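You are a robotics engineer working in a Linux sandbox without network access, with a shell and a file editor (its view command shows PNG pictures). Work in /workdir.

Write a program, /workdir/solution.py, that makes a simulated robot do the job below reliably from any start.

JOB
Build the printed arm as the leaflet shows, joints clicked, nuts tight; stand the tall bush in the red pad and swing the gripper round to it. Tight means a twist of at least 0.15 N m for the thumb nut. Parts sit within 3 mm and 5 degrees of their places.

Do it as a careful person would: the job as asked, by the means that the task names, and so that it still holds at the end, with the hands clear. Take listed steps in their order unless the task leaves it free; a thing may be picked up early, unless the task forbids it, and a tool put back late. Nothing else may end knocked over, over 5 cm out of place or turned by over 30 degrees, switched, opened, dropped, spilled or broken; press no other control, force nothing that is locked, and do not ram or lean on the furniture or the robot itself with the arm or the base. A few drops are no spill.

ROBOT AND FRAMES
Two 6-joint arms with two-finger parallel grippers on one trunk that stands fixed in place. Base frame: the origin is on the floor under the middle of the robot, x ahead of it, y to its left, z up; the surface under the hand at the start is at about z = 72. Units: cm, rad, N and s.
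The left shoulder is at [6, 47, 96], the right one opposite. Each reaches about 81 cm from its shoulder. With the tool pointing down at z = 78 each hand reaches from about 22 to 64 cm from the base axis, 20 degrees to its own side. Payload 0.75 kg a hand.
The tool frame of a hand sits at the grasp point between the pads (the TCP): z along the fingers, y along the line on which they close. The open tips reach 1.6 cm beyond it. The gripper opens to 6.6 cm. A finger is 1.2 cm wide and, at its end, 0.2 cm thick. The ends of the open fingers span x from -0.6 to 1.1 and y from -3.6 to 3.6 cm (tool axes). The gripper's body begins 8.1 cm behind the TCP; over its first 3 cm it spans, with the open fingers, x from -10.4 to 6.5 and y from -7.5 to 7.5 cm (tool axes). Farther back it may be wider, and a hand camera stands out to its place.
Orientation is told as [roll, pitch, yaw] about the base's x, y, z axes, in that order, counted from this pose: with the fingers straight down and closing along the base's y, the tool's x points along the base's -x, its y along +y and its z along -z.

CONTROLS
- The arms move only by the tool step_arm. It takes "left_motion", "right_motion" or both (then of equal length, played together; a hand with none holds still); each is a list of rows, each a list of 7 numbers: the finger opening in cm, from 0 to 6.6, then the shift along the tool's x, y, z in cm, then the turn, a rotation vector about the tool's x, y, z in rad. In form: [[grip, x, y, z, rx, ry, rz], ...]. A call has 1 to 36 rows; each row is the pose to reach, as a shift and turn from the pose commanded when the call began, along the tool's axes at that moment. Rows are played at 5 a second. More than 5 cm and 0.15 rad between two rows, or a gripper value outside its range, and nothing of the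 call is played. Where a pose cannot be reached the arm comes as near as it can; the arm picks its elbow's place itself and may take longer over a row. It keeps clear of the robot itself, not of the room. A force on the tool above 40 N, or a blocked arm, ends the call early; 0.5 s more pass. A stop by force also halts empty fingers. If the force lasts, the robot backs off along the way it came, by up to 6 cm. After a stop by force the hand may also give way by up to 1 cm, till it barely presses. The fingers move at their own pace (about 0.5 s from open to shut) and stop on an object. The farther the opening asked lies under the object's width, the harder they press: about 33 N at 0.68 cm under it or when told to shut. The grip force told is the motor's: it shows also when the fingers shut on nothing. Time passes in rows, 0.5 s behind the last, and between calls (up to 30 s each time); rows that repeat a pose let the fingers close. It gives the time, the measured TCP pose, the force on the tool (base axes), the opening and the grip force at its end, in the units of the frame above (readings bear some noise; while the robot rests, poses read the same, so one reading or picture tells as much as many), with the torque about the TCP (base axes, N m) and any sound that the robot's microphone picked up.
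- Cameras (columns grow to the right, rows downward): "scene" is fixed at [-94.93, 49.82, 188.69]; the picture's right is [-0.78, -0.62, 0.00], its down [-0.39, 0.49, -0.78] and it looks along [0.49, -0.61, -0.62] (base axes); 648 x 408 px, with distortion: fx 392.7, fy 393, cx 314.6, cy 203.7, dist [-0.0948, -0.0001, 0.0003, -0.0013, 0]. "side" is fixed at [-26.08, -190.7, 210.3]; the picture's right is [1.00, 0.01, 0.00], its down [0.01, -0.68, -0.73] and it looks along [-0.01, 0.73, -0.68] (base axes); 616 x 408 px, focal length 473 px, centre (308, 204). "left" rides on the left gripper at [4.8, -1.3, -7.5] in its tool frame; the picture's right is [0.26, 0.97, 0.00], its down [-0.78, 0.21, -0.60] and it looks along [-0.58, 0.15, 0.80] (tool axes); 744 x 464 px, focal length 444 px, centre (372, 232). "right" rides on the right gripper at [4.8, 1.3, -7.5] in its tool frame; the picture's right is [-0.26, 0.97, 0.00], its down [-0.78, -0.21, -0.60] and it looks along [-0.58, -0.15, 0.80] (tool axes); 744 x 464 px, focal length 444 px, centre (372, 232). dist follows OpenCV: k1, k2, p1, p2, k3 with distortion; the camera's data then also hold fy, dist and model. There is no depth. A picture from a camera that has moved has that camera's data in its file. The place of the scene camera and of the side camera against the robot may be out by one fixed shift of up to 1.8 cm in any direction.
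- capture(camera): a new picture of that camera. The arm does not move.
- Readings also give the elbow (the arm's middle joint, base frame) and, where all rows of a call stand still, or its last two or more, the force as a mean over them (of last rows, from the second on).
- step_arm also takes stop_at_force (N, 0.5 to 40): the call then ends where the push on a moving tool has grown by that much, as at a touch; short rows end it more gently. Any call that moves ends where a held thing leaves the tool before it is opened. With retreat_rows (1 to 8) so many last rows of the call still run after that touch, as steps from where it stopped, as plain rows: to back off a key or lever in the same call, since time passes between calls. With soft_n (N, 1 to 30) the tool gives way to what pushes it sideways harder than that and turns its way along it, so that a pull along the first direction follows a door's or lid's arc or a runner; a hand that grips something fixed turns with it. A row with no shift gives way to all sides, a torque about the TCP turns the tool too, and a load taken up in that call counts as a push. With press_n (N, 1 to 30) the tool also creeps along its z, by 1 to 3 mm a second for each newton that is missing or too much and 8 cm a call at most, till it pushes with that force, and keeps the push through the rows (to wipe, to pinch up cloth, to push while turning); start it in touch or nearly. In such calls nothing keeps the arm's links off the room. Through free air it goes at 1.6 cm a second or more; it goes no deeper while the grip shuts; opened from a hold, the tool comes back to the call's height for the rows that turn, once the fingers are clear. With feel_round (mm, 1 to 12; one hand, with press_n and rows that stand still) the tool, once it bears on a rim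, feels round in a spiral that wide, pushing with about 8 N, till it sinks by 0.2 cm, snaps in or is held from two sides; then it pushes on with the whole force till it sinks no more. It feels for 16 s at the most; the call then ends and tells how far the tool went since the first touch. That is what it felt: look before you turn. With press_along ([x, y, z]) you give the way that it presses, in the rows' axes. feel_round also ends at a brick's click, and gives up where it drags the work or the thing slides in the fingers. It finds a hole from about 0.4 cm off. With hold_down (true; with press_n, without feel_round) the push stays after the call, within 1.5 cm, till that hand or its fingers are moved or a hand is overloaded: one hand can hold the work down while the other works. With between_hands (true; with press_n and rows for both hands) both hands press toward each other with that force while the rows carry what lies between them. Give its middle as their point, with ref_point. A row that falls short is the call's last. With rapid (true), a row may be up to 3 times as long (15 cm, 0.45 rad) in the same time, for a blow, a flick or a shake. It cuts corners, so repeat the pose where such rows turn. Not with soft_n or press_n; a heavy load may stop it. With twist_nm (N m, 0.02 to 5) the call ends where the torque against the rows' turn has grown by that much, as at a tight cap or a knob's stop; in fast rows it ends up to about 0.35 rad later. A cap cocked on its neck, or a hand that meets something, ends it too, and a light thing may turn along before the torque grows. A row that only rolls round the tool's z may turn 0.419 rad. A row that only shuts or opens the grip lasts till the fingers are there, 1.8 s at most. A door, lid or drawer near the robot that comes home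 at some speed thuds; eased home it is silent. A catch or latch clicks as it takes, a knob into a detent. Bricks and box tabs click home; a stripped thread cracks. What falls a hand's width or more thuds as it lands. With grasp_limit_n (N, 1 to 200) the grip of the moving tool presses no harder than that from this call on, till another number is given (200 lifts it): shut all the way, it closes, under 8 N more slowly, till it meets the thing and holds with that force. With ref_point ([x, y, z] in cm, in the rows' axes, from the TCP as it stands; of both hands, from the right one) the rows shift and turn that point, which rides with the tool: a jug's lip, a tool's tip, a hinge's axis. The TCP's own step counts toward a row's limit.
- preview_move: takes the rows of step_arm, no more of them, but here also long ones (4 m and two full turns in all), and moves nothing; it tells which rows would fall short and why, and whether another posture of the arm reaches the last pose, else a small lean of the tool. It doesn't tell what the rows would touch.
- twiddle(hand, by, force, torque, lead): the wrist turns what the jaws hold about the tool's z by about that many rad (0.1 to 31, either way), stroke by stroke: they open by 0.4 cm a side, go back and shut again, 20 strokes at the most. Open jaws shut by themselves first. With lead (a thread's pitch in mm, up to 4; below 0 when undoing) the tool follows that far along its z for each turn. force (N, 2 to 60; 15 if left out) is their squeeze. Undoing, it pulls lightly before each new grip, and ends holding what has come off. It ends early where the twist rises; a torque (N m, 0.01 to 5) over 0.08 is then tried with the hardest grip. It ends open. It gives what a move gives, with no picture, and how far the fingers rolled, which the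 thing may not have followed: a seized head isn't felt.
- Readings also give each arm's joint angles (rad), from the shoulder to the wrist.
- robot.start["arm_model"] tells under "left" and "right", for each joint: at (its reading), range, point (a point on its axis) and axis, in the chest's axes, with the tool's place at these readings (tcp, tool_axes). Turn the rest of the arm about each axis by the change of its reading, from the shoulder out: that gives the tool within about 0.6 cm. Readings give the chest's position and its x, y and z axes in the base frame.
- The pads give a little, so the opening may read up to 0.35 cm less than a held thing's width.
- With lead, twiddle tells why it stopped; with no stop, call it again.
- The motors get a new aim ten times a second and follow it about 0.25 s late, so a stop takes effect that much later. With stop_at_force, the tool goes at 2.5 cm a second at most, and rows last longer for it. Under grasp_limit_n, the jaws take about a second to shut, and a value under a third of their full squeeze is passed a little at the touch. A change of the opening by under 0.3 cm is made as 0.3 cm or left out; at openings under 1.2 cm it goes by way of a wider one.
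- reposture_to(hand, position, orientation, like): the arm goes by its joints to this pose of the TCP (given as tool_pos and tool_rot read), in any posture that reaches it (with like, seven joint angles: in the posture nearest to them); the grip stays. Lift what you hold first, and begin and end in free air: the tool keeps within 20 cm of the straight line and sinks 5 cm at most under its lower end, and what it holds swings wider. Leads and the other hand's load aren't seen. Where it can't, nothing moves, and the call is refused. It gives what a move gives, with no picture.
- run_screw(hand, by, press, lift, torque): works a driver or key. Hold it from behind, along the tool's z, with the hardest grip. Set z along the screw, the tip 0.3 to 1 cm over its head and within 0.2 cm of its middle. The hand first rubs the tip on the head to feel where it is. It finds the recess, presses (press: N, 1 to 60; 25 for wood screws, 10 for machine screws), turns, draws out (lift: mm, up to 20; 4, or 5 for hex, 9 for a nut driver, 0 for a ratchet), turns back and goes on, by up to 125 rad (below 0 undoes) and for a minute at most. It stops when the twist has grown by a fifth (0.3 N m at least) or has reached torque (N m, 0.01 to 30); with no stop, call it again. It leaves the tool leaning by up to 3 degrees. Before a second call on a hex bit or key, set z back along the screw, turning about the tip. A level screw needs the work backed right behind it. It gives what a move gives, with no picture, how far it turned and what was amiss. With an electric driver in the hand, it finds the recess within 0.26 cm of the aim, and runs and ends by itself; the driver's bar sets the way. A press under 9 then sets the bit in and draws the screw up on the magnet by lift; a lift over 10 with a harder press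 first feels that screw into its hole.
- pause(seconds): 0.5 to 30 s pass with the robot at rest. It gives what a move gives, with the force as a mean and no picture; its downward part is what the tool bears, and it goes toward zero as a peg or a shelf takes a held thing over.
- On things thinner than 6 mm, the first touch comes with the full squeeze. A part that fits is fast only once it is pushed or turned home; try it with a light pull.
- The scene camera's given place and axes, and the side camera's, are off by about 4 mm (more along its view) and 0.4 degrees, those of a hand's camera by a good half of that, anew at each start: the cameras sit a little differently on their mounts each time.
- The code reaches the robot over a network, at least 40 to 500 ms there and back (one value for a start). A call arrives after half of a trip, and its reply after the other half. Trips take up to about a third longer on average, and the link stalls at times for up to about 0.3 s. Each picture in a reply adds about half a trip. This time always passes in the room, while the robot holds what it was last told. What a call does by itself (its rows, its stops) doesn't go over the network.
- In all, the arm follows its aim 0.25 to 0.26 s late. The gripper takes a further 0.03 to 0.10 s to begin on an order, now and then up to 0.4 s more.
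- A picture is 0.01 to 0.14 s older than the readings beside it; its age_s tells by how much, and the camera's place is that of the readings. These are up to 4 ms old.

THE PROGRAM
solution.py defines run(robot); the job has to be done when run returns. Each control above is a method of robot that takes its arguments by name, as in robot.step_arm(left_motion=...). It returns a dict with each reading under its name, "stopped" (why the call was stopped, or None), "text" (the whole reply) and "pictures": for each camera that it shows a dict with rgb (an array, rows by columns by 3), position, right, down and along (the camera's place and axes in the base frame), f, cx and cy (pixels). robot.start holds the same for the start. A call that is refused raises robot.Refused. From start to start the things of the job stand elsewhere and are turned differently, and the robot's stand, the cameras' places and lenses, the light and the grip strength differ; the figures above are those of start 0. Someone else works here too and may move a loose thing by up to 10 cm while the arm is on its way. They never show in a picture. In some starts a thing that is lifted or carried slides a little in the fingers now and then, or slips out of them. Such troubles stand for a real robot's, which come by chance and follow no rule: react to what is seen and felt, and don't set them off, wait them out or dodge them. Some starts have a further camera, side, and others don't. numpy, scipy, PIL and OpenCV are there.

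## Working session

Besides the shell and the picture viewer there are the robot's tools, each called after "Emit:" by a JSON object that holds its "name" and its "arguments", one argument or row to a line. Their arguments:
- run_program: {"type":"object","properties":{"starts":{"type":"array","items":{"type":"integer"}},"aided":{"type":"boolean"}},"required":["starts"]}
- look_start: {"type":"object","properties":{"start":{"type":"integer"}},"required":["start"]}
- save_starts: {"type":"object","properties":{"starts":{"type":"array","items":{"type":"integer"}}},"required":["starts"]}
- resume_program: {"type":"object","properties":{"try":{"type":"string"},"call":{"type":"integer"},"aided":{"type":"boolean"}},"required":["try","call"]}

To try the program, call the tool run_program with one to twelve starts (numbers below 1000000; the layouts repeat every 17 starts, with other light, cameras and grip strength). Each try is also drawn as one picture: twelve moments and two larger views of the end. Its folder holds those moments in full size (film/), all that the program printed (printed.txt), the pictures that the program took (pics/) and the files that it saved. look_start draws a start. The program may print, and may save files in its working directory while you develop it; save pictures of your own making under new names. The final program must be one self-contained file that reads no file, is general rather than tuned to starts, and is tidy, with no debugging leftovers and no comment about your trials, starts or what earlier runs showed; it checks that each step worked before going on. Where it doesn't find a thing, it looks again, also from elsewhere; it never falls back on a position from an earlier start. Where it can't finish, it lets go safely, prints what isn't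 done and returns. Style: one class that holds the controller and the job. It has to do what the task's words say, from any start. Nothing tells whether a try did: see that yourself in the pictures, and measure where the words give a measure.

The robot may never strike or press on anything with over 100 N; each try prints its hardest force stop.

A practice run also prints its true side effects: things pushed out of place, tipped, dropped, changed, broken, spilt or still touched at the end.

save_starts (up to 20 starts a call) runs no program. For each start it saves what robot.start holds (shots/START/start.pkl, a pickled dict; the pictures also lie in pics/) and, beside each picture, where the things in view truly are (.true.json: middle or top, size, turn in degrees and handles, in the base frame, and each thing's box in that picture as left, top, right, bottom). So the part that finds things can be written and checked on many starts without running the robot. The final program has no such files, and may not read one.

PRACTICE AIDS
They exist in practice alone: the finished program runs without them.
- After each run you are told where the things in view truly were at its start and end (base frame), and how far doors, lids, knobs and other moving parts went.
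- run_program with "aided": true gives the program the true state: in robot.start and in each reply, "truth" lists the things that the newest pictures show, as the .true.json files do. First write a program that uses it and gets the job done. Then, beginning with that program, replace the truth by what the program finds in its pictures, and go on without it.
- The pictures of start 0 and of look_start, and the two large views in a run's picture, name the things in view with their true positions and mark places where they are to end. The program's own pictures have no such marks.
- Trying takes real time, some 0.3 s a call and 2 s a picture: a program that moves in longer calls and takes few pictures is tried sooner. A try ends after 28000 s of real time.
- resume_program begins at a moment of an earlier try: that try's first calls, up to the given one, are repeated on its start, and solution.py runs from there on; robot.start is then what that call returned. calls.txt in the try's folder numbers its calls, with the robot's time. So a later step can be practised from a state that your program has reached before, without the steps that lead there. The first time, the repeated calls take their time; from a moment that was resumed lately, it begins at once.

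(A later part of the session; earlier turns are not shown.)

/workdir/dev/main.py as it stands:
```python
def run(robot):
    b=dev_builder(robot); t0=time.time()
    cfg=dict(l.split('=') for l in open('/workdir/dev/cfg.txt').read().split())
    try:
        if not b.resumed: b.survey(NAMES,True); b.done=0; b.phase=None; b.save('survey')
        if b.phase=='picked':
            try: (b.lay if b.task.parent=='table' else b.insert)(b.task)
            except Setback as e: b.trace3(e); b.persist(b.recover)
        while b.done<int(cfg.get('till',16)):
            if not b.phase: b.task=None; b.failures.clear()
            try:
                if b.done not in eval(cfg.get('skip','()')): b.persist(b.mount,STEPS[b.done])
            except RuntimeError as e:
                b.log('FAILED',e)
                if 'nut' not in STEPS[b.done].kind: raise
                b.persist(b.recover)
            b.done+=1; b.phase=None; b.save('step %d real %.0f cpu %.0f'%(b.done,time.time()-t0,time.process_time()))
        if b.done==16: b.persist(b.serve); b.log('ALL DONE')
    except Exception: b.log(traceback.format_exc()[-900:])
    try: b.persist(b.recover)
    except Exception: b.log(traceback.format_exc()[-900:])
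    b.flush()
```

Emit:
{"name": "run_program", "arguments": {
  "starts": [12,13,14,15,16,17,18,19,20,21,24,26],
  "aided": true
}}

```text
start 12: the program ran to its end; ended at 3625 s after 2324 calls; force stops 1, the hardest at 40 N; side effects: none; picture: runs/038_start12/film.png
truly, at the start (base frame, cm): arm foot middle [45.9, 12.0, 73.2], turned -96.0 degrees; gear motor middle [43.7, 1.2, 73.9], turned -72.0 degrees; motor clamp middle [30.0, -4.6, 72.5], turned -85.0 degrees; tall bush middle [28.1, -15.2, 73.8], turned -85.0 degrees; arm column middle [66.2, 12.1, 76.6], turned -91.0 degrees; shoulder bracket middle [59.0, 25.7, 75.6], turned -88.0 degrees; upper arm middle [55.2, -26.8, 73.6], turned -89.0 degrees; forearm middle [49.1, -24.5, 73.2], turned -8.0 degrees; elbow cap middle [41.6, -10.1, 72.7], turned -117.0 degrees; gripper body middle [39.4, -18.0, 73.2], turned -93.0 degrees; gripper finger middle [40.1, -27.8, 72.6], turned -78.0 degrees; gripper finger middle [33.5, -34.1, 72.6], turned -65.0 degrees; thumb nut middle [33.2, 13.5, 72.7], turned -148.0 degrees; thumb nut middle [29.7, 6.8, 72.7], turned -179.0 degrees; thumb nut middle [40.5, 20.3, 72.7], turned -161.0 degrees; thumb nut middle [38.2, 8.4, 72.7], turned -165.0 degrees
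truly, at the end (base frame, cm): arm foot middle [52.5, 0.4, 85.4], turned -75.0 degrees; gear motor middle [53.6, 0.0, 97.3], turned -75.0 degrees; motor clamp middle [53.4, -0.4, 99.6], turned -76.0 degrees; tall bush middle [28.1, -15.2, 73.8], turned -85.0 degrees; arm column middle [52.4, 0.2, 90.2], turned -75.0 degrees; shoulder bracket middle [53.0, -0.2, 97.3], turned -76.0 degrees; upper arm middle [49.6, -5.6, 96.1], turned -75.0 degrees; forearm middle [50.5, -11.0, 88.4], turned -75.0 degrees; elbow cap middle [49.5, -10.7, 94.4], turned -81.0 degrees; gripper body middle [49.7, -12.0, 81.1], turned -75.0 degrees; gripper finger middle [49.6, -13.8, 77.0], turned -75.0 degrees; gripper finger middle [46.1, -22.2, 72.6], turned -10.0 degrees; thumb nut middle [51.5, 4.1, 86.1], turned -135.0 degrees; thumb nut middle [53.9, -2.8, 100.6], turned 28.0 degrees; thumb nut middle [52.7, 2.0, 101.0], turned -99.0 degrees; waist hub middle [52.5, 0.5, 83.7], turned to -0.0 degrees (shut 0.0, open -75.0)
truly, parts that move: waist hub turns from 0 (shut) to -75 (open) degrees: -0 at the start, -0 to -0 on the way, -0 at the end
Setback: the foot slipped out of the left hand
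Setback: the column slipped out of the left hand
Setback: the column has been moved
Setback: the finger slipped out of the right hand
Setback: the right arm was stopped on its way
Setback: the finger doesn't go on
Setback: the finger has been moved
Setback: the finger doesn't go on
Setback: the finger doesn't go on
Setback: the finger doesn't go on

start 13: the program ran to its end; ended at 3274 s after 1716 calls; force stops 0; side effects: none; picture: runs/038_start13/film.png
truly, at the start (base frame, cm): arm foot middle [50.5, 19.3, 73.2], turned -94.0 degrees; gear motor middle [37.4, 9.0, 73.9], turned -85.0 degrees; motor clamp middle [28.6, -0.4, 72.5], turned -74.0 degrees; tall bush middle [29.5, -15.3, 73.8], turned -72.0 degrees; arm column middle [56.9, 16.0, 76.6], turned -109.0 degrees; shoulder bracket middle [65.1, 24.2, 75.6], turned -72.0 degrees; upper arm middle [56.2, -19.9, 73.6], turned -89.0 degrees; forearm middle [49.0, -25.2, 73.2], turned -1.0 degrees; elbow cap middle [45.5, -11.1, 72.7], turned -76.0 degrees; gripper body middle [40.2, -19.5, 73.2], turned -55.0 degrees; gripper finger middle [40.9, -27.4, 72.6], turned -98.0 degrees; gripper finger middle [31.9, -30.7, 72.6], turned -107.0 degrees; thumb nut middle [45.1, 24.5, 72.7], turned -178.0 degrees; thumb nut middle [41.9, 19.5, 72.7], turned -150.0 degrees; thumb nut middle [33.6, 27.3, 72.7], turned 160.0 degrees; thumb nut middle [28.7, 21.9, 72.7], turned -147.0 degrees
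truly, at the end (base frame, cm): arm foot middle [52.5, 0.5, 85.4], turned -120.0 degrees; gear motor middle [53.6, -0.1, 97.0], turned -119.0 degrees; motor clamp middle [53.4, -0.1, 99.3], turned -120.0 degrees; tall bush middle [40.7, -6.6, 74.2], turned 144.0 degrees; arm column middle [52.5, 0.5, 90.0], turned -120.0 degrees; shoulder bracket middle [53.0, 0.2, 97.0], turned -119.0 degrees; upper arm middle [46.8, -1.4, 96.3], turned -119.0 degrees; forearm middle [43.3, -6.3, 88.9], turned -119.0 degrees; elbow cap middle [43.1, -5.1, 94.9], turned 61.0 degrees; gripper body middle [41.6, -6.8, 81.7], turned -119.0 degrees; gripper finger middle [40.1, -8.1, 77.7], turned -119.0 degrees; gripper finger middle [42.2, -4.5, 77.9], turned -119.0 degrees; thumb nut middle [54.3, 3.7, 86.1], turned 160.0 degrees; thumb nut middle [50.7, -2.7, 86.1], turned 170.0 degrees; thumb nut middle [54.6, 2.2, 100.6], turned -147.0 degrees; thumb nut middle [52.1, -2.2, 100.5], turned 32.0 degrees
Setback: the clamp has been moved

start 14: the program ran to its end; ended at 2226 s after 1325 calls; force stops 0; side effects: none; picture: runs/038_start14/film.png
truly, at the start (base frame, cm): arm foot middle [49.4, 20.6, 73.2], turned -77.0 degrees; gear motor middle [35.9, 7.8, 73.9], turned -104.0 degrees; motor clamp middle [47.3, 0.3, 72.5], turned -93.0 degrees; tall bush middle [34.2, -24.9, 73.8], turned -85.0 degrees; arm column middle [56.3, 10.5, 76.6], turned -111.0 degrees; shoulder bracket middle [67.6, 9.6, 75.6], turned -56.0 degrees; upper arm middle [55.6, -26.9, 73.6], turned -91.0 degrees; forearm middle [48.6, -34.0, 73.2], turned -6.0 degrees; gripper body middle [48.8, -15.6, 73.2], turned -86.0 degrees; gripper finger middle [39.2, -31.0,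 72.6], turned -118.0 degrees; gripper finger middle [46.9, -23.8, 72.6], turned -89.0 degrees; thumb nut middle [40.0, 22.2, 72.7], turned 156.0 degrees; thumb nut middle [45.8, 8.8, 72.7], turned 165.0 degrees; thumb nut middle [34.6, 24.4, 72.7], turned -147.0 degrees; thumb nut middle [32.8, 14.9, 72.7], turned 163.0 degrees; waist hub middle [52.5, -4.5, 83.7], turned to -0.0 degrees (shut 0.0, open -75.0)
truly, at the end (base frame, cm): arm foot middle [52.5, -4.5, 85.4], turned -75.0 degrees; gear motor middle [53.6, -4.2, 97.0], turned -75.0 degrees; motor clamp middle [47.4, 0.4, 72.5], turned -93.0 degrees; tall bush middle [34.2, -24.9, 73.8], turned -85.0 degrees; arm column middle [52.5, -4.5, 90.0], turned -75.0 degrees; shoulder bracket middle [53.0, -4.4, 97.0], turned -75.0 degrees; upper arm middle [55.6, -26.9, 73.6], turned -91.0 degrees; forearm middle [48.6, -34.0, 73.2], turned -6.0 degrees; gripper body middle [48.8, -15.6, 73.2], turned -86.0 degrees; gripper finger middle [39.2, -31.0, 72.6], turned -118.0 degrees; gripper finger middle [46.9, -23.8, 72.6], turned -89.0 degrees; thumb nut middle [34.1, 25.3, 72.7], turned -170.0 degrees; thumb nut middle [32.8, 14.9, 72.7], turned 163.0 degrees; waist hub middle [52.5, -4.5, 83.7], turned to -0.0 degrees (shut 0.0, open -75.0); arm leaflet middle [74.0, -31.2, 85.3], turned -93.0 degrees
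truly, parts that move: waist hub turns from 0 (shut) to -75 (open) degrees: -0 at the start, -6.7 to -0 on the way, -0 at the end
Setback: the bracket slipped out of the left hand
Setback: the clamp doesn't get to its seat
Setback: the clamp doesn't get to its seat
Setback: the clamp doesn't get to its seat
Setback: the clamp doesn't get to its seat
Setback: the clamp doesn't get to its seat
Setback: the clamp doesn't get to its seat

start 15: the program ran to its end; ended at 3240 s after 1973 calls; force stops 0; side effects: none; picture: runs/038_start15/film.png
truly, at the start (base frame, cm): arm foot middle [50.4, 15.3, 73.2], turned -79.0 degrees; gear motor middle [39.6, 10.9, 73.9], turned -80.0 degrees; motor clamp middle [35.4, -6.5, 72.5], turned -99.0 degrees; tall bush middle [32.5, -28.0, 73.8], turned -72.0 degrees; arm column middle [62.0, 7.8, 76.6], turned -60.0 degrees; shoulder bracket middle [63.1, 19.0, 75.6], turned -56.0 degrees; upper arm middle [56.3, -16.6, 73.6], turned -83.0 degrees; forearm middle [50.1, -17.3, 73.2], turned -1.0 degrees; elbow cap middle [34.1, -15.9, 72.7], turned -109.0 degrees; gripper body middle [42.1, -14.6, 73.2], turned -68.0 degrees; gripper finger middle [40.3, -25.6, 72.6], turned -123.0 degrees; gripper finger middle [39.1, -36.0, 72.6], turned -54.0 degrees; thumb nut middle [46.1, 26.2, 72.7], turned -156.0 degrees; thumb nut middle [34.6, 29.6, 72.7], turned 159.0 degrees; waist hub middle [52.5, 0.5, 83.7], turned to -0.0 degrees (shut 0.0, open -75.0)
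truly, at the end (base frame, cm): arm foot middle [52.5, 0.5, 85.4], turned -122.0 degrees; gear motor middle [53.5, -0.2, 97.0], turned -121.0 degrees; motor clamp middle [53.3, -0.2, 99.3], turned -122.0 degrees; tall bush middle [40.7, -6.5, 74.2], turned 159.0 degrees; arm column middle [52.5, 0.5, 90.0], turned -122.0 degrees; shoulder bracket middle [53.0, 0.1, 97.0], turned -122.0 degrees; upper arm middle [46.7, -1.3, 96.3], turned -121.0 degrees; forearm middle [42.9, -6.1, 89.1], turned -121.0 degrees; gripper body middle [41.1, -6.7, 82.0], turned -121.0 degrees; gripper finger middle [39.5, -8.3, 78.1], turned -121.0 degrees; gripper finger middle [41.7, -4.7, 78.0], turned -121.0 degrees; thumb nut middle [54.5, 3.6, 86.1], turned -177.0 degrees; thumb nut middle [50.5, -2.7, 86.1], turned 38.0 degrees; waist hub middle [52.5, 0.5, 83.7], turned to -47.0 degrees (shut 0.0, open -75.0)
truly, parts that move: waist hub turns from 0 (shut) to -75 (open) degrees: -0 at the start, -47 to -0 on the way, -47 at the end
Setback: the black nut has been moved

start 16: the program ran to its end; ended at 872 s after 523 calls; force stops 0; side effects: none; picture: runs/038_start16/film.png
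truly, at the start (base frame, cm): arm foot middle [55.7, 15.3, 73.2], turned -64.0 degrees; gear motor middle [38.2, 9.1, 73.9], turned -92.0 degrees; motor clamp middle [43.5, -5.0, 72.5], turned -65.0 degrees; tall bush middle [38.6, -24.8, 73.8], turned -91.0 degrees; arm column middle [67.2, -2.2, 76.6], turned -127.0 degrees; shoulder bracket middle [69.8, 11.2, 75.6], turned -93.0 degrees; upper arm middle [57.9, -30.5, 73.6], turned -83.0 degrees; forearm middle [48.9, -30.2, 73.2], turned -11.0 degrees; elbow cap middle [41.1, -19.6, 72.7], turned -65.0 degrees; gripper body middle [54.2, -15.9, 73.2], turned -82.0 degrees; gripper finger middle [37.5, -32.5, 72.6], turned -91.0 degrees; gripper finger middle [33.6, -36.6, 72.6], turned -98.0 degrees; thumb nut middle [38.1, 22.4, 72.7], turned -167.0 degrees; thumb nut middle [45.8, 15.7, 72.7], turned 159.0 degrees; thumb nut middle [43.5, 23.3, 72.7], turned -145.0 degrees; thumb nut middle [39.7, 17.7, 72.7], turned -165.0 degrees
truly, at the end (base frame, cm): arm foot middle [52.5, -4.6, 85.4], turned -77.0 degrees; gear motor middle [38.2, 9.1, 73.9], turned -92.0 degrees; motor clamp middle [43.5, -5.0, 72.5], turned -65.0 degrees; tall bush middle [38.6, -24.8, 73.8], turned -91.0 degrees; arm column middle [67.2, -2.2, 76.6], turned -127.0 degrees; shoulder bracket middle [69.8, 11.2, 75.6], turned -93.0 degrees; upper arm middle [57.9, -30.5, 73.6], turned -83.0 degrees; forearm middle [48.9, -30.2, 73.2], turned -11.0 degrees; elbow cap middle [41.1, -19.6, 72.7], turned -65.0 degrees; gripper body middle [54.2, -15.9, 73.2], turned -82.0 degrees; gripper finger middle [37.5, -32.5, 72.6], turned -91.0 degrees; gripper finger middle [33.6, -36.6, 72.6], turned -98.0 degrees; thumb nut middle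 [51.6, -0.9, 86.1], turned 146.0 degrees; thumb nut middle [53.4, -8.1, 86.1], turned 159.0 degrees; thumb nut middle [44.5, 24.3, 72.7], turned -125.0 degrees; thumb nut middle [39.7, 17.7, 72.7], turned -165.0 degrees
Setback: the brass nut slipped out of the left hand

start 17: the program ran to its end; ended at 3045 s after 1579 calls; force stops 0; side effects: none; picture: runs/038_start17/film.png
truly, at the start (base frame, cm): arm foot middle [55.4, 15.8, 73.2], turned -66.0 degrees; gear motor middle [43.8, 7.6, 73.9], turned -120.0 degrees; motor clamp middle [31.3, -3.5, 72.5], turned -93.0 degrees; tall bush middle [29.1, -19.5, 73.8], turned -100.0 degrees; arm column middle [63.6, 7.4, 76.6], turned -106.0 degrees; shoulder bracket middle [67.9, 16.5, 75.6], turned -92.0 degrees; upper arm middle [55.1, -27.5, 73.6], turned -90.0 degrees; forearm middle [48.8, -25.6, 73.2], turned -12.0 degrees; gripper body middle [38.9, -21.4, 73.2], turned -101.0 degrees; gripper finger middle [37.1, -28.5, 72.6], turned -93.0 degrees; gripper finger middle [37.1, -32.9, 72.6], turned -78.0 degrees; thumb nut middle [40.7, 29.3, 72.7], turned 143.0 degrees; thumb nut middle [35.4, 8.6, 72.7], turned -177.0 degrees; thumb nut middle [41.4, 22.0, 72.7], turned -163.0 degrees; thumb nut middle [35.8, 20.8, 72.7], turned -177.0 degrees; waist hub middle [52.5, 0.5, 83.7], turned to -0.0 degrees (shut 0.0, open -75.0)
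truly, at the end (base frame, cm): arm foot middle [52.5, 0.5, 85.4], turned -119.0 degrees; gear motor middle [53.6, -0.1, 97.0], turned -119.0 degrees; motor clamp middle [53.4, -0.1, 99.3], turned -120.0 degrees; tall bush middle [40.8, -6.6, 74.2], turned 113.0 degrees; arm column middle [52.5, 0.5, 90.0], turned -120.0 degrees; shoulder bracket middle [53.0, 0.2, 97.0], turned -120.0 degrees; upper arm middle [46.8, -1.4, 96.2], turned -119.0 degrees; forearm middle [43.3, -6.3, 88.9], turned -119.0 degrees; gripper body middle [41.6, -6.8, 81.7], turned -119.0 degrees; gripper finger middle [40.1, -8.2, 77.7], turned -119.0 degrees; gripper finger middle [42.1, -4.5, 77.8], turned -119.0 degrees; thumb nut middle [50.7, -2.8, 86.1], turned -18.0 degrees; thumb nut middle [54.3, 3.7, 86.1], turned 41.0 degrees; waist hub middle [52.5, 0.5, 83.7], turned to -43.8 degrees (shut 0.0, open -75.0)
truly, parts that move: waist hub turns from 0 (shut) to -75 (open) degrees: -0 at the start, -43.8 to -0 on the way, -43.8 at the end

start 18: the program ran to its end; ended at 2641 s after 1681 calls; force stops 0; side effects: none; picture: runs/038_start18/film.png
truly, at the start (base frame, cm): arm foot middle [50.5, 16.0, 73.2], turned -96.0 degrees; gear motor middle [43.7, 5.4, 73.9], turned -103.0 degrees; motor clamp middle [32.8, -5.6, 72.5], turned -63.0 degrees; tall bush middle [28.0, -22.1, 73.8], turned -71.0 degrees; arm column middle [66.6, 9.5, 76.6], turned -87.0 degrees; shoulder bracket middle [65.9, 18.1, 75.6], turned -114.0 degrees; upper arm middle [55.7, -18.0, 73.6], turned -86.0 degrees; forearm middle [49.5, -19.9, 73.2], turned 0.0 degrees; elbow cap middle [39.5, -23.3, 72.7], turned -119.0 degrees; gripper body middle [41.7, -15.7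, 73.2], turned -105.0 degrees; gripper finger middle [49.4, -33.1, 72.6], turned -71.0 degrees; gripper finger middle [35.6, -30.0, 72.6], turned -129.0 degrees; thumb nut middle [39.6, 14.9, 72.7], turned 166.0 degrees; thumb nut middle [40.4, 23.7, 72.7], turned 173.0 degrees; waist hub middle [52.5, 0.5, 83.7], turned to -0.0 degrees (shut 0.0, open -75.0)
truly, at the end (base frame, cm): arm foot middle [52.4, 0.5, 85.4], turned -120.0 degrees; gear motor middle [53.5, -0.1, 97.0], turned -120.0 degrees; motor clamp middle [53.3, -0.1, 99.3], turned 59.0 degrees; tall bush middle [40.8, -6.7, 74.2], turned 163.0 degrees; arm column middle [52.4, 0.5, 90.0], turned -121.0 degrees; shoulder bracket middle [53.0, 0.2, 97.0], turned -120.0 degrees; upper arm middle [46.8, -1.3, 96.3], turned -120.0 degrees; forearm middle [43.1, -6.3, 89.1], turned -120.0 degrees; gripper body middle [41.3, -6.9, 81.9], turned -120.0 degrees; gripper finger middle [41.8, -4.8, 78.0], turned -120.0 degrees; gripper finger middle [39.7, -8.4, 78.0], turned -120.0 degrees; thumb nut middle [54.3, 3.7, 86.1], turned -134.0 degrees; thumb nut middle [50.7, -2.7, 86.1], turned 149.0 degrees; waist hub middle [52.5, 0.5, 83.7], turned to -44.9 degrees (shut 0.0, open -75.0)
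truly, parts that move: waist hub turns from 0 (shut) to -75 (open) degrees: -0 at the start, -44.9 to -0 on the way, -44.9 at the end

start 19: the program ran to its end; ended at 2396 s after 1592 calls; force stops 1, the hardest at 40 N; side effects: none; picture: runs/038_start19/film.png
truly, at the start (base frame, cm): arm foot middle [48.3, 16.7, 73.2], turned -61.0 degrees; gear motor middle [42.0, 2.5, 73.9], turned -100.0 degrees; motor clamp middle [35.9, -9.2, 72.5], turned -90.0 degrees; tall bush middle [29.0, -13.2, 73.8], turned -112.0 degrees; arm column middle [58.7, 9.8, 76.6], turned -120.0 degrees; shoulder bracket middle [60.2, 24.4, 75.6], turned -77.0 degrees; upper arm middle [59.2, -20.4, 73.6], turned -90.0 degrees; forearm middle [50.5, -19.6, 73.2], turned 7.0 degrees; elbow cap middle [29.9, -7.3, 72.7], turned -71.0 degrees; gripper body middle [41.7, -17.4, 73.2], turned -73.0 degrees; gripper finger middle [32.9, -27.8, 72.6], turned -81.0 degrees; gripper finger middle [45.2, -33.6, 72.6], turned -54.0 degrees; thumb nut middle [46.4, 26.1, 72.7], turned 175.0 degrees; thumb nut middle [29.8, 11.5, 72.7], turned -159.0 degrees; thumb nut middle [40.1, 23.5, 72.7], turned -150.0 degrees; thumb nut middle [37.7, 13.8, 72.7], turned 148.0 degrees
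truly, at the end (base frame, cm): arm foot middle [52.5, 0.5, 85.4], turned -120.0 degrees; gear motor middle [53.6, -0.1, 97.0], turned -119.0 degrees; motor clamp middle [53.4, -0.1, 99.3], turned -120.0 degrees; tall bush middle [40.7, -6.7, 74.2], turned 104.0 degrees; arm column middle [52.5, 0.5, 90.0], turned -121.0 degrees; shoulder bracket middle [53.0, 0.2, 97.0], turned -120.0 degrees; upper arm middle [46.8, -1.4, 96.3], turned -119.0 degrees; forearm middle [43.1, -6.4, 89.1], turned -119.0 degrees; elbow cap middle [43.0, -5.1, 95.0], turned -116.0 degrees; gripper body middle [41.4, -6.9, 81.9], turned -119.0 degrees; gripper finger middle [39.8, -8.4, 78.0], turned -119.0 degrees; gripper finger middle [41.9, -4.8, 78.0], turned -119.0 degrees; thumb nut middle [50.6, -2.7, 86.1], turned -7.0 degrees; thumb nut middle [54.4, 3.7, 86.1], turned -141.0 degrees; thumb nut middle [52.1, -2.2, 100.5], turned -150.0 degrees; thumb nut middle [54.6, 2.1, 100.6], turned 138.0 degrees
Setback: the upper arm has been moved

start 20: the program ran to its end; ended at 1878 s after 1241 calls; force stops 7, the hardest at 40 N; side effects: none; picture: runs/038_start20/film.png
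truly, at the start (base frame, cm): arm foot middle [37.1, 6.3, 73.2], turned -62.0 degrees; gear motor middle [43.7, -3.6, 73.9], turned -93.0 degrees; motor clamp middle [38.4, -15.2, 72.5], turned -70.0 degrees; tall bush middle [37.4, -23.7, 73.8], turned -84.0 degrees; arm column middle [56.9, 9.8, 76.6], turned -118.0 degrees; shoulder bracket middle [56.5, 21.8, 75.6], turned -91.0 degrees; upper arm middle [57.2, -33.9, 73.6], turned -80.0 degrees; forearm middle [48.9, -31.8, 73.2], turned -8.0 degrees; gripper body middle [51.6, -15.1, 73.2], turned -113.0 degrees; gripper finger middle [38.8, -32.1, 72.6], turned -100.0 degrees; gripper finger middle [30.1, -38.6, 72.6], turned -82.0 degrees; thumb nut middle [50.0, 10.8, 72.7], turned -174.0 degrees; thumb nut middle [39.7, 22.8, 72.7], turned -174.0 degrees; thumb nut middle [46.3, 6.2, 72.7], turned 141.0 degrees; waist hub middle [52.5, -4.5, 83.7], turned to -0.0 degrees (shut 0.0, open -75.0); arm leaflet middle [75.3, -20.0, 85.3], turned -84.0 degrees
truly, at the end (base frame, cm): arm foot middle [52.5, -4.6, 85.4], turned -75.0 degrees; gear motor middle [51.4, -4.8, 97.0], turned -76.0 degrees; motor clamp middle [38.4, -15.2, 72.5], turned -70.0 degrees; tall bush middle [37.4, -23.7, 73.8], turned -84.0 degrees; arm column middle [52.5, -4.6, 90.0], turned -75.0 degrees; shoulder bracket middle [53.0, -4.4, 97.0], turned -74.0 degrees; upper arm middle [57.2, -33.9, 73.6], turned -80.0 degrees; forearm middle [48.9, -31.8, 73.2], turned -8.0 degrees; gripper body middle [51.6, -15.1, 73.2], turned -113.0 degrees; gripper finger middle [38.8, -32.1, 72.6], turned -100.0 degrees; gripper finger middle [30.1, -38.6, 72.6], turned -82.0 degrees; thumb nut middle [53.5, -8.1, 86.1], turned -148.0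 degrees; thumb nut middle [46.3, 6.2, 72.7], turned 141.0 degrees; waist hub middle [52.5, -4.5, 83.7], turned to -0.0 degrees (shut 0.0, open -75.0)
truly, parts that move: waist hub turns from 0 (shut) to -75 (open) degrees: -0 at the start, -6.7 to -0 on the way, -0 at the end
Setback: the motor slipped out of the left hand
Setback: the motor isn't to be found
Setback: the motor isn't to be found
Setback: the motor isn't to be found
Setback: the motor isn't to be found
Setback: the motor isn't to be found

start 21: the program ran to its end; ended at 2930 s after 1817 calls; force stops 3, the hardest at 42 N; side effects: none; picture: runs/038_start21/film.png
truly, at the start (base frame, cm): arm foot middle [49.8, 23.8, 73.2], turned -66.0 degrees; gear motor middle [41.7, 7.8, 73.9], turned -66.0 degrees; motor clamp middle [31.6, -9.0, 72.5], turned -117.0 degrees; tall bush middle [30.0, -21.6, 73.8], turned -93.0 degrees; arm column middle [56.1, 12.3, 76.6], turned -121.0 degrees; shoulder bracket middle [62.4, 20.7, 75.6], turned -78.0 degrees; upper arm middle [57.4, -21.4, 73.6], turned -76.0 degrees; forearm middle [48.8, -25.6, 73.2], turned -12.0 degrees; elbow cap middle [46.2, -13.3, 72.7], turned -93.0 degrees; gripper body middle [39.2, -21.9, 73.2], turned -93.0 degrees; gripper finger middle [38.1, -28.3, 72.6], turned -78.0 degrees; gripper finger middle [33.2, -34.5, 72.6], turned -110.0 degrees; thumb nut middle [33.3, 15.6, 72.7], turned 174.0 degrees; thumb nut middle [29.3, 9.6, 72.7], turned 154.0 degrees; thumb nut middle [31.0, 28.4, 72.7], turned 168.0 degrees; thumb nut middle [37.6, 23.6, 72.7], turned -158.0 degrees
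truly, at the end (base frame, cm): arm foot middle [52.5, 0.5, 85.4], turned -120.0 degrees; gear motor middle [53.6, -0.1, 97.0], turned -119.0 degrees; motor clamp middle [53.3, -0.1, 99.3], turned -120.0 degrees; tall bush middle [40.8, -6.5, 74.2], turned 158.0 degrees; arm column middle [52.5, 0.5, 90.0], turned -120.0 degrees; shoulder bracket middle [53.0, 0.2, 97.0], turned -120.0 degrees; upper arm middle [46.8, -1.4, 96.3], turned -119.0 degrees; forearm middle [43.2, -6.4, 89.0], turned -119.0 degrees; elbow cap middle [43.1, -5.2, 95.0], turned 61.0 degrees; gripper body middle [41.6, -6.9, 81.8], turned -119.0 degrees; gripper finger middle [42.1, -4.6, 78.0], turned -119.0 degrees; gripper finger middle [40.1, -8.3, 77.9], turned -119.0 degrees; thumb nut middle [54.4, 3.7, 86.1], turned 171.0 degrees; thumb nut middle [50.6, -2.7, 86.1], turned 29.0 degrees; thumb nut middle [52.1, -2.2, 100.5], turned -13.0 degrees; thumb nut middle [54.6, 2.1, 100.6], turned -159.0 degrees
Setback: the upper arm doesn't go on

start 24: the program ran to its end; ended at 2872 s after 1995 calls; force stops 0; side effects: none; picture: runs/038_start24/film.png
truly, at the start (base frame, cm): arm foot middle [51.2, 11.6, 73.2], turned -100.0 degrees; gear motor middle [37.9, 9.5, 73.9], turned -87.0 degrees; motor clamp middle [39.3, -8.1, 72.5], turned -82.0 degrees; tall bush middle [49.7, -9.8, 73.8], turned -76.0 degrees; arm column middle [61.2, 19.2, 76.6], turned -87.0 degrees; shoulder bracket middle [71.1, 14.3, 75.6], turned -122.0 degrees; upper arm middle [60.5, -16.9, 73.6], turned -93.0 degrees; forearm middle [53.9, -28.1, 73.2], turned 4.0 degrees; elbow cap middle [51.9, -14.9, 72.7], turned -83.0 degrees; gripper body middle [45.1, -18.9, 73.2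], turned -98.0 degrees; gripper finger middle [41.2, -27.0, 72.6], turned -79.0 degrees; gripper finger middle [45.6, -35.3, 72.6], turned -71.0 degrees; thumb nut middle [34.6, 20.9, 72.7], turned 164.0 degrees; thumb nut middle [37.6, 15.3, 72.7], turned 157.0 degrees; thumb nut middle [48.1, 22.5, 72.7], turned -159.0 degrees; thumb nut middle [42.6, 23.9, 72.7], turned 178.0 degrees
truly, at the end (base frame, cm): arm foot middle [57.4, 0.5, 85.4], turned -119.0 degrees; gear motor middle [58.5, -0.1, 97.0], turned -119.0 degrees; motor clamp middle [58.3, -0.1, 99.3], turned -120.0 degrees; tall bush middle [45.7, -6.7, 74.2], turned -83.0 degrees; arm column middle [57.4, 0.5, 90.0], turned -119.0 degrees; shoulder bracket middle [58.0, 0.2, 97.0], turned -120.0 degrees; upper arm middle [51.8, -1.4, 96.4], turned -119.0 degrees; forearm middle [48.2, -6.4, 89.1], turned -119.0 degrees; elbow cap middle [48.0, -5.1, 95.1], turned 61.0 degrees; gripper body middle [46.5, -6.9, 82.0], turned -119.0 degrees; gripper finger middle [45.0, -8.3, 78.0], turned -119.0 degrees; gripper finger middle [47.0, -4.7, 78.1], turned -119.0 degrees; thumb nut middle [59.3, 3.7, 86.1], turned 145.0 degrees; thumb nut middle [55.7, -2.8, 86.1], turned 136.0 degrees; thumb nut middle [59.5, 2.1, 100.6], turned -92.0 degrees; thumb nut middle [57.1, -2.2, 100.5], turned -22.0 degrees

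start 26: the program ran to its end; ended at 3571 s after 1919 calls; force stops 1, the hardest at 40 N; side effects: none; picture: runs/038_start26/film.png
truly, at the start (base frame, cm): arm foot middle [53.7, 15.3, 73.2], turned -90.0 degrees; gear motor middle [41.9, 12.6, 73.9], turned -96.0 degrees; motor clamp middle [42.2, 3.4, 72.5], turned -89.0 degrees; tall bush middle [44.9, -17.8, 73.8], turned -84.0 degrees; arm column middle [47.9, 5.2, 76.6], turned -71.0 degrees; shoulder bracket middle [62.7, 23.9, 75.6], turned -63.0 degrees; upper arm middle [68.6, -23.0, 73.6], turned -91.0 degrees; forearm middle [55.6, -19.1, 73.2], turned -28.0 degrees; elbow cap middle [33.9, -15.9, 72.7], turned -95.0 degrees; gripper body middle [36.5, -8.7, 73.2], turned -116.0 degrees; gripper finger middle [42.3, -26.6, 72.6], turned -90.0 degrees; gripper finger middle [56.7, -34.4, 72.6], turned -109.0 degrees; thumb nut middle [49.5, 24.7, 72.7], turned -171.0 degrees; thumb nut middle [47.6, 19.2, 72.7], turned 165.0 degrees; thumb nut middle [44.3, 27.5, 72.7], turned -177.0 degrees; thumb nut middle [36.7, 21.6, 72.7], turned 170.0 degrees
truly, at the end (base frame, cm): arm foot middle [57.5, 0.5, 85.4], turned -120.0 degrees; gear motor middle [58.6, -0.1, 97.0], turned -118.0 degrees; motor clamp middle [58.4, -0.1, 99.3], turned -119.0 degrees; tall bush middle [45.8, -6.5, 74.2], turned -52.0 degrees; arm column middle [57.5, 0.5, 90.0], turned -120.0 degrees; shoulder bracket middle [58.0, 0.2, 97.0], turned -119.0 degrees; upper arm middle [51.8, -1.5, 96.3], turned -118.0 degrees; forearm middle [48.3, -6.4, 88.9], turned -118.0 degrees; elbow cap middle [48.1, -5.2, 94.9], turned -118.0 degrees; gripper body middle [46.6, -6.9, 81.7], turned -118.0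 degrees; gripper finger middle [45.1, -8.3, 77.8], turned -118.0 degrees; gripper finger middle [47.1, -4.7, 77.9], turned -118.0 degrees; thumb nut middle [55.7, -2.7, 86.1], turned 137.0 degrees; thumb nut middle [59.3, 3.7, 86.1], turned 121.0 degrees; thumb nut middle [57.1, -2.2, 100.5], turned -23.0 degrees; waist hub middle [57.5, 0.5, 83.7], turned to -44.9 degrees (shut 0.0, open -75.0)
truly, parts that move: waist hub turns from 0 (shut) to -75 (open) degrees: -0 at the start, -44.9 to -0 on the way, -44.9 at the end
```

```bash
cd /workdir; for d in runs/038_start*; do echo "== $d $(grep -h 'CHECKPOINT step' $d/log.txt | tail -1)"; grep -h "SETBACK\|FAILED\|Error\|NOTE\|ALL DONE\|pop" $d/log.txt | cut -c1-130 | head -9; done
```

```text
== runs/038_start12 1654 2608 CHECKPOINT step 14 real 2663 cpu 188
38 68   SETBACK the foot slipped out of the left hand
66 140   NOTE inspected foot [26.7  1.6  2.7  3.7  0.   0.   0.   0. ]
545 895   SETBACK the column slipped out of the left hand
565 936   SETBACK the column has been moved
1606 2541   SETBACK the finger slipped out of the right hand
1671 2640    ! step_arm heard: pop, pop | stopped in row 9 (right hand): the force on the tool passed its limit at 40 N (the readi
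1671 2640   SETBACK the right arm was stopped on its way
1700 2690   NOTE inspected finger 2 [18.1  5.   5.7 18.1]
1838 2892   SETBACK the finger doesn't go on
== runs/038_start13 1686 3212 CHECKPOINT step 16 real 3146 cpu 147
756 1447   SETBACK the clamp has been moved
1714 3260 ALL DONE
== runs/038_start14 826 1278 CHECKPOINT step 6 real 1089 cpu 94
609 945   SETBACK the bracket slipped out of the left hand
663 1038   NOTE inspected bracket [ 2.5 26.9 22.2  2.6  1.5]
826 1278   NOTE drag clamp right -1.4 [-4.  0.  0.]
843 1316   NOTE drag clamp right -1.4 [-4.  0.  0.]
859 1345   NOTE drag clamp right -1.4 [-4.  0.  0.]
874 1374   NOTE drag clamp right -1.4 [-4.  0.  0.]
891 1405   NOTE drag clamp right -1.4 [-4.  0.  0.]
905 1430   SETBACK the clamp doesn't get to its seat
910 1440   NOTE drag clamp right -1.4 [-4.  0.  0.]
== runs/038_start15 1926 3155 CHECKPOINT step 16 real 3229 cpu 151
1388 2253   SETBACK the black nut has been moved
1971 3228 ALL DONE
== runs/038_start16 522 868 CHECKPOINT step 3 real 782 cpu 46
284 460   SETBACK the brass nut slipped out of the left hand
310 504   NOTE inspected brass nut 1 [11.3  2.6  0. ]
522 868 FAILED no way to hold the column
    raise RuntimeError(f"no way to hold the {kind_of(name)}")
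RuntimeError: no way to hold the column
== runs/038_start17 1532 2949 CHECKPOINT step 16 real 2855 cpu 138
1577 3031 ALL DONE
== runs/038_start18 1632 2559 CHECKPOINT step 16 real 2622 cpu 144
1679 2629 ALL DONE
== runs/038_start19 1560 2349 CHECKPOINT step 16 real 2456 cpu 140
1215 1869   SETBACK the upper arm has been moved
1590 2387 ALL DONE
== runs/038_start20 678 1065 CHECKPOINT step 5 real 930 cpu 55
857 1310   SETBACK the motor slipped out of the left hand
936 1434   SETBACK the motor isn't to be found
1012 1544   SETBACK the motor isn't to be found
1088 1654   SETBACK the motor isn't to be found
1164 1765   SETBACK the motor isn't to be found
1240 1875   SETBACK the motor isn't to be found
1240 1875 FAILED too many setbacks
    raise RuntimeError("too many setbacks")
RuntimeError: too many setbacks
== runs/038_start21 1770 2854 CHECKPOINT step 16 real 3074 cpu 183
1396 2267   SETBACK the upper arm doesn't go on
1426 2328   NOTE inspected upper arm [30.5 13.8  1.   2.   0. ]
1815 2918 ALL DONE
== runs/038_start24 1949 2791 CHECKPOINT step 16 real 3273 cpu 167
1993 2858 ALL DONE
== runs/038_start26 1870 3468 CHECKPOINT step 16 real 3374 cpu 163
1917 3554 ALL DONE
```

```bash
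cd /workdir; ls; wc -l src/*.py dev/harness.py dev/main.py; cat dev/lg.sh; cat dev/resume.txt dev/cfg.txt; ls runs | tail -15
```

```text
__pycache__
crop.py
dev
lab.py
mk.sh
mont.py
pics
runs
shots
solution.py
src
start0
v
   476 src/p1.py
   336 src/p2.py
   326 src/p3.py
   221 src/p4.py
   268 src/p5.py
   576 src/p6.py
    77 dev/harness.py
    22 dev/main.py
  2302 total
#!/bin/bash
# brief log of a run: lg.sh dir [from call] [to call]
awk -v a=${2:-0} -v b=${3:-99999} '($1+0>=a && $1+0<=b) || /Error/' runs/$1/log.txt | grep -v "adv \|  bear \|lowered\|  end \|  back \|CHECKPOINT [pr]\|^  File\|^    " | sed 's/sd \[[^]]*\] //; s/  */ /g' | cut -c1-${W:-150}
till=16
037_start11
037_start12
037_start8
038_start12
038_start13
038_start14
038_start15
038_start16
038_start17
038_start18
038_start19
038_start20
038_start21
038_start24
038_start26
```

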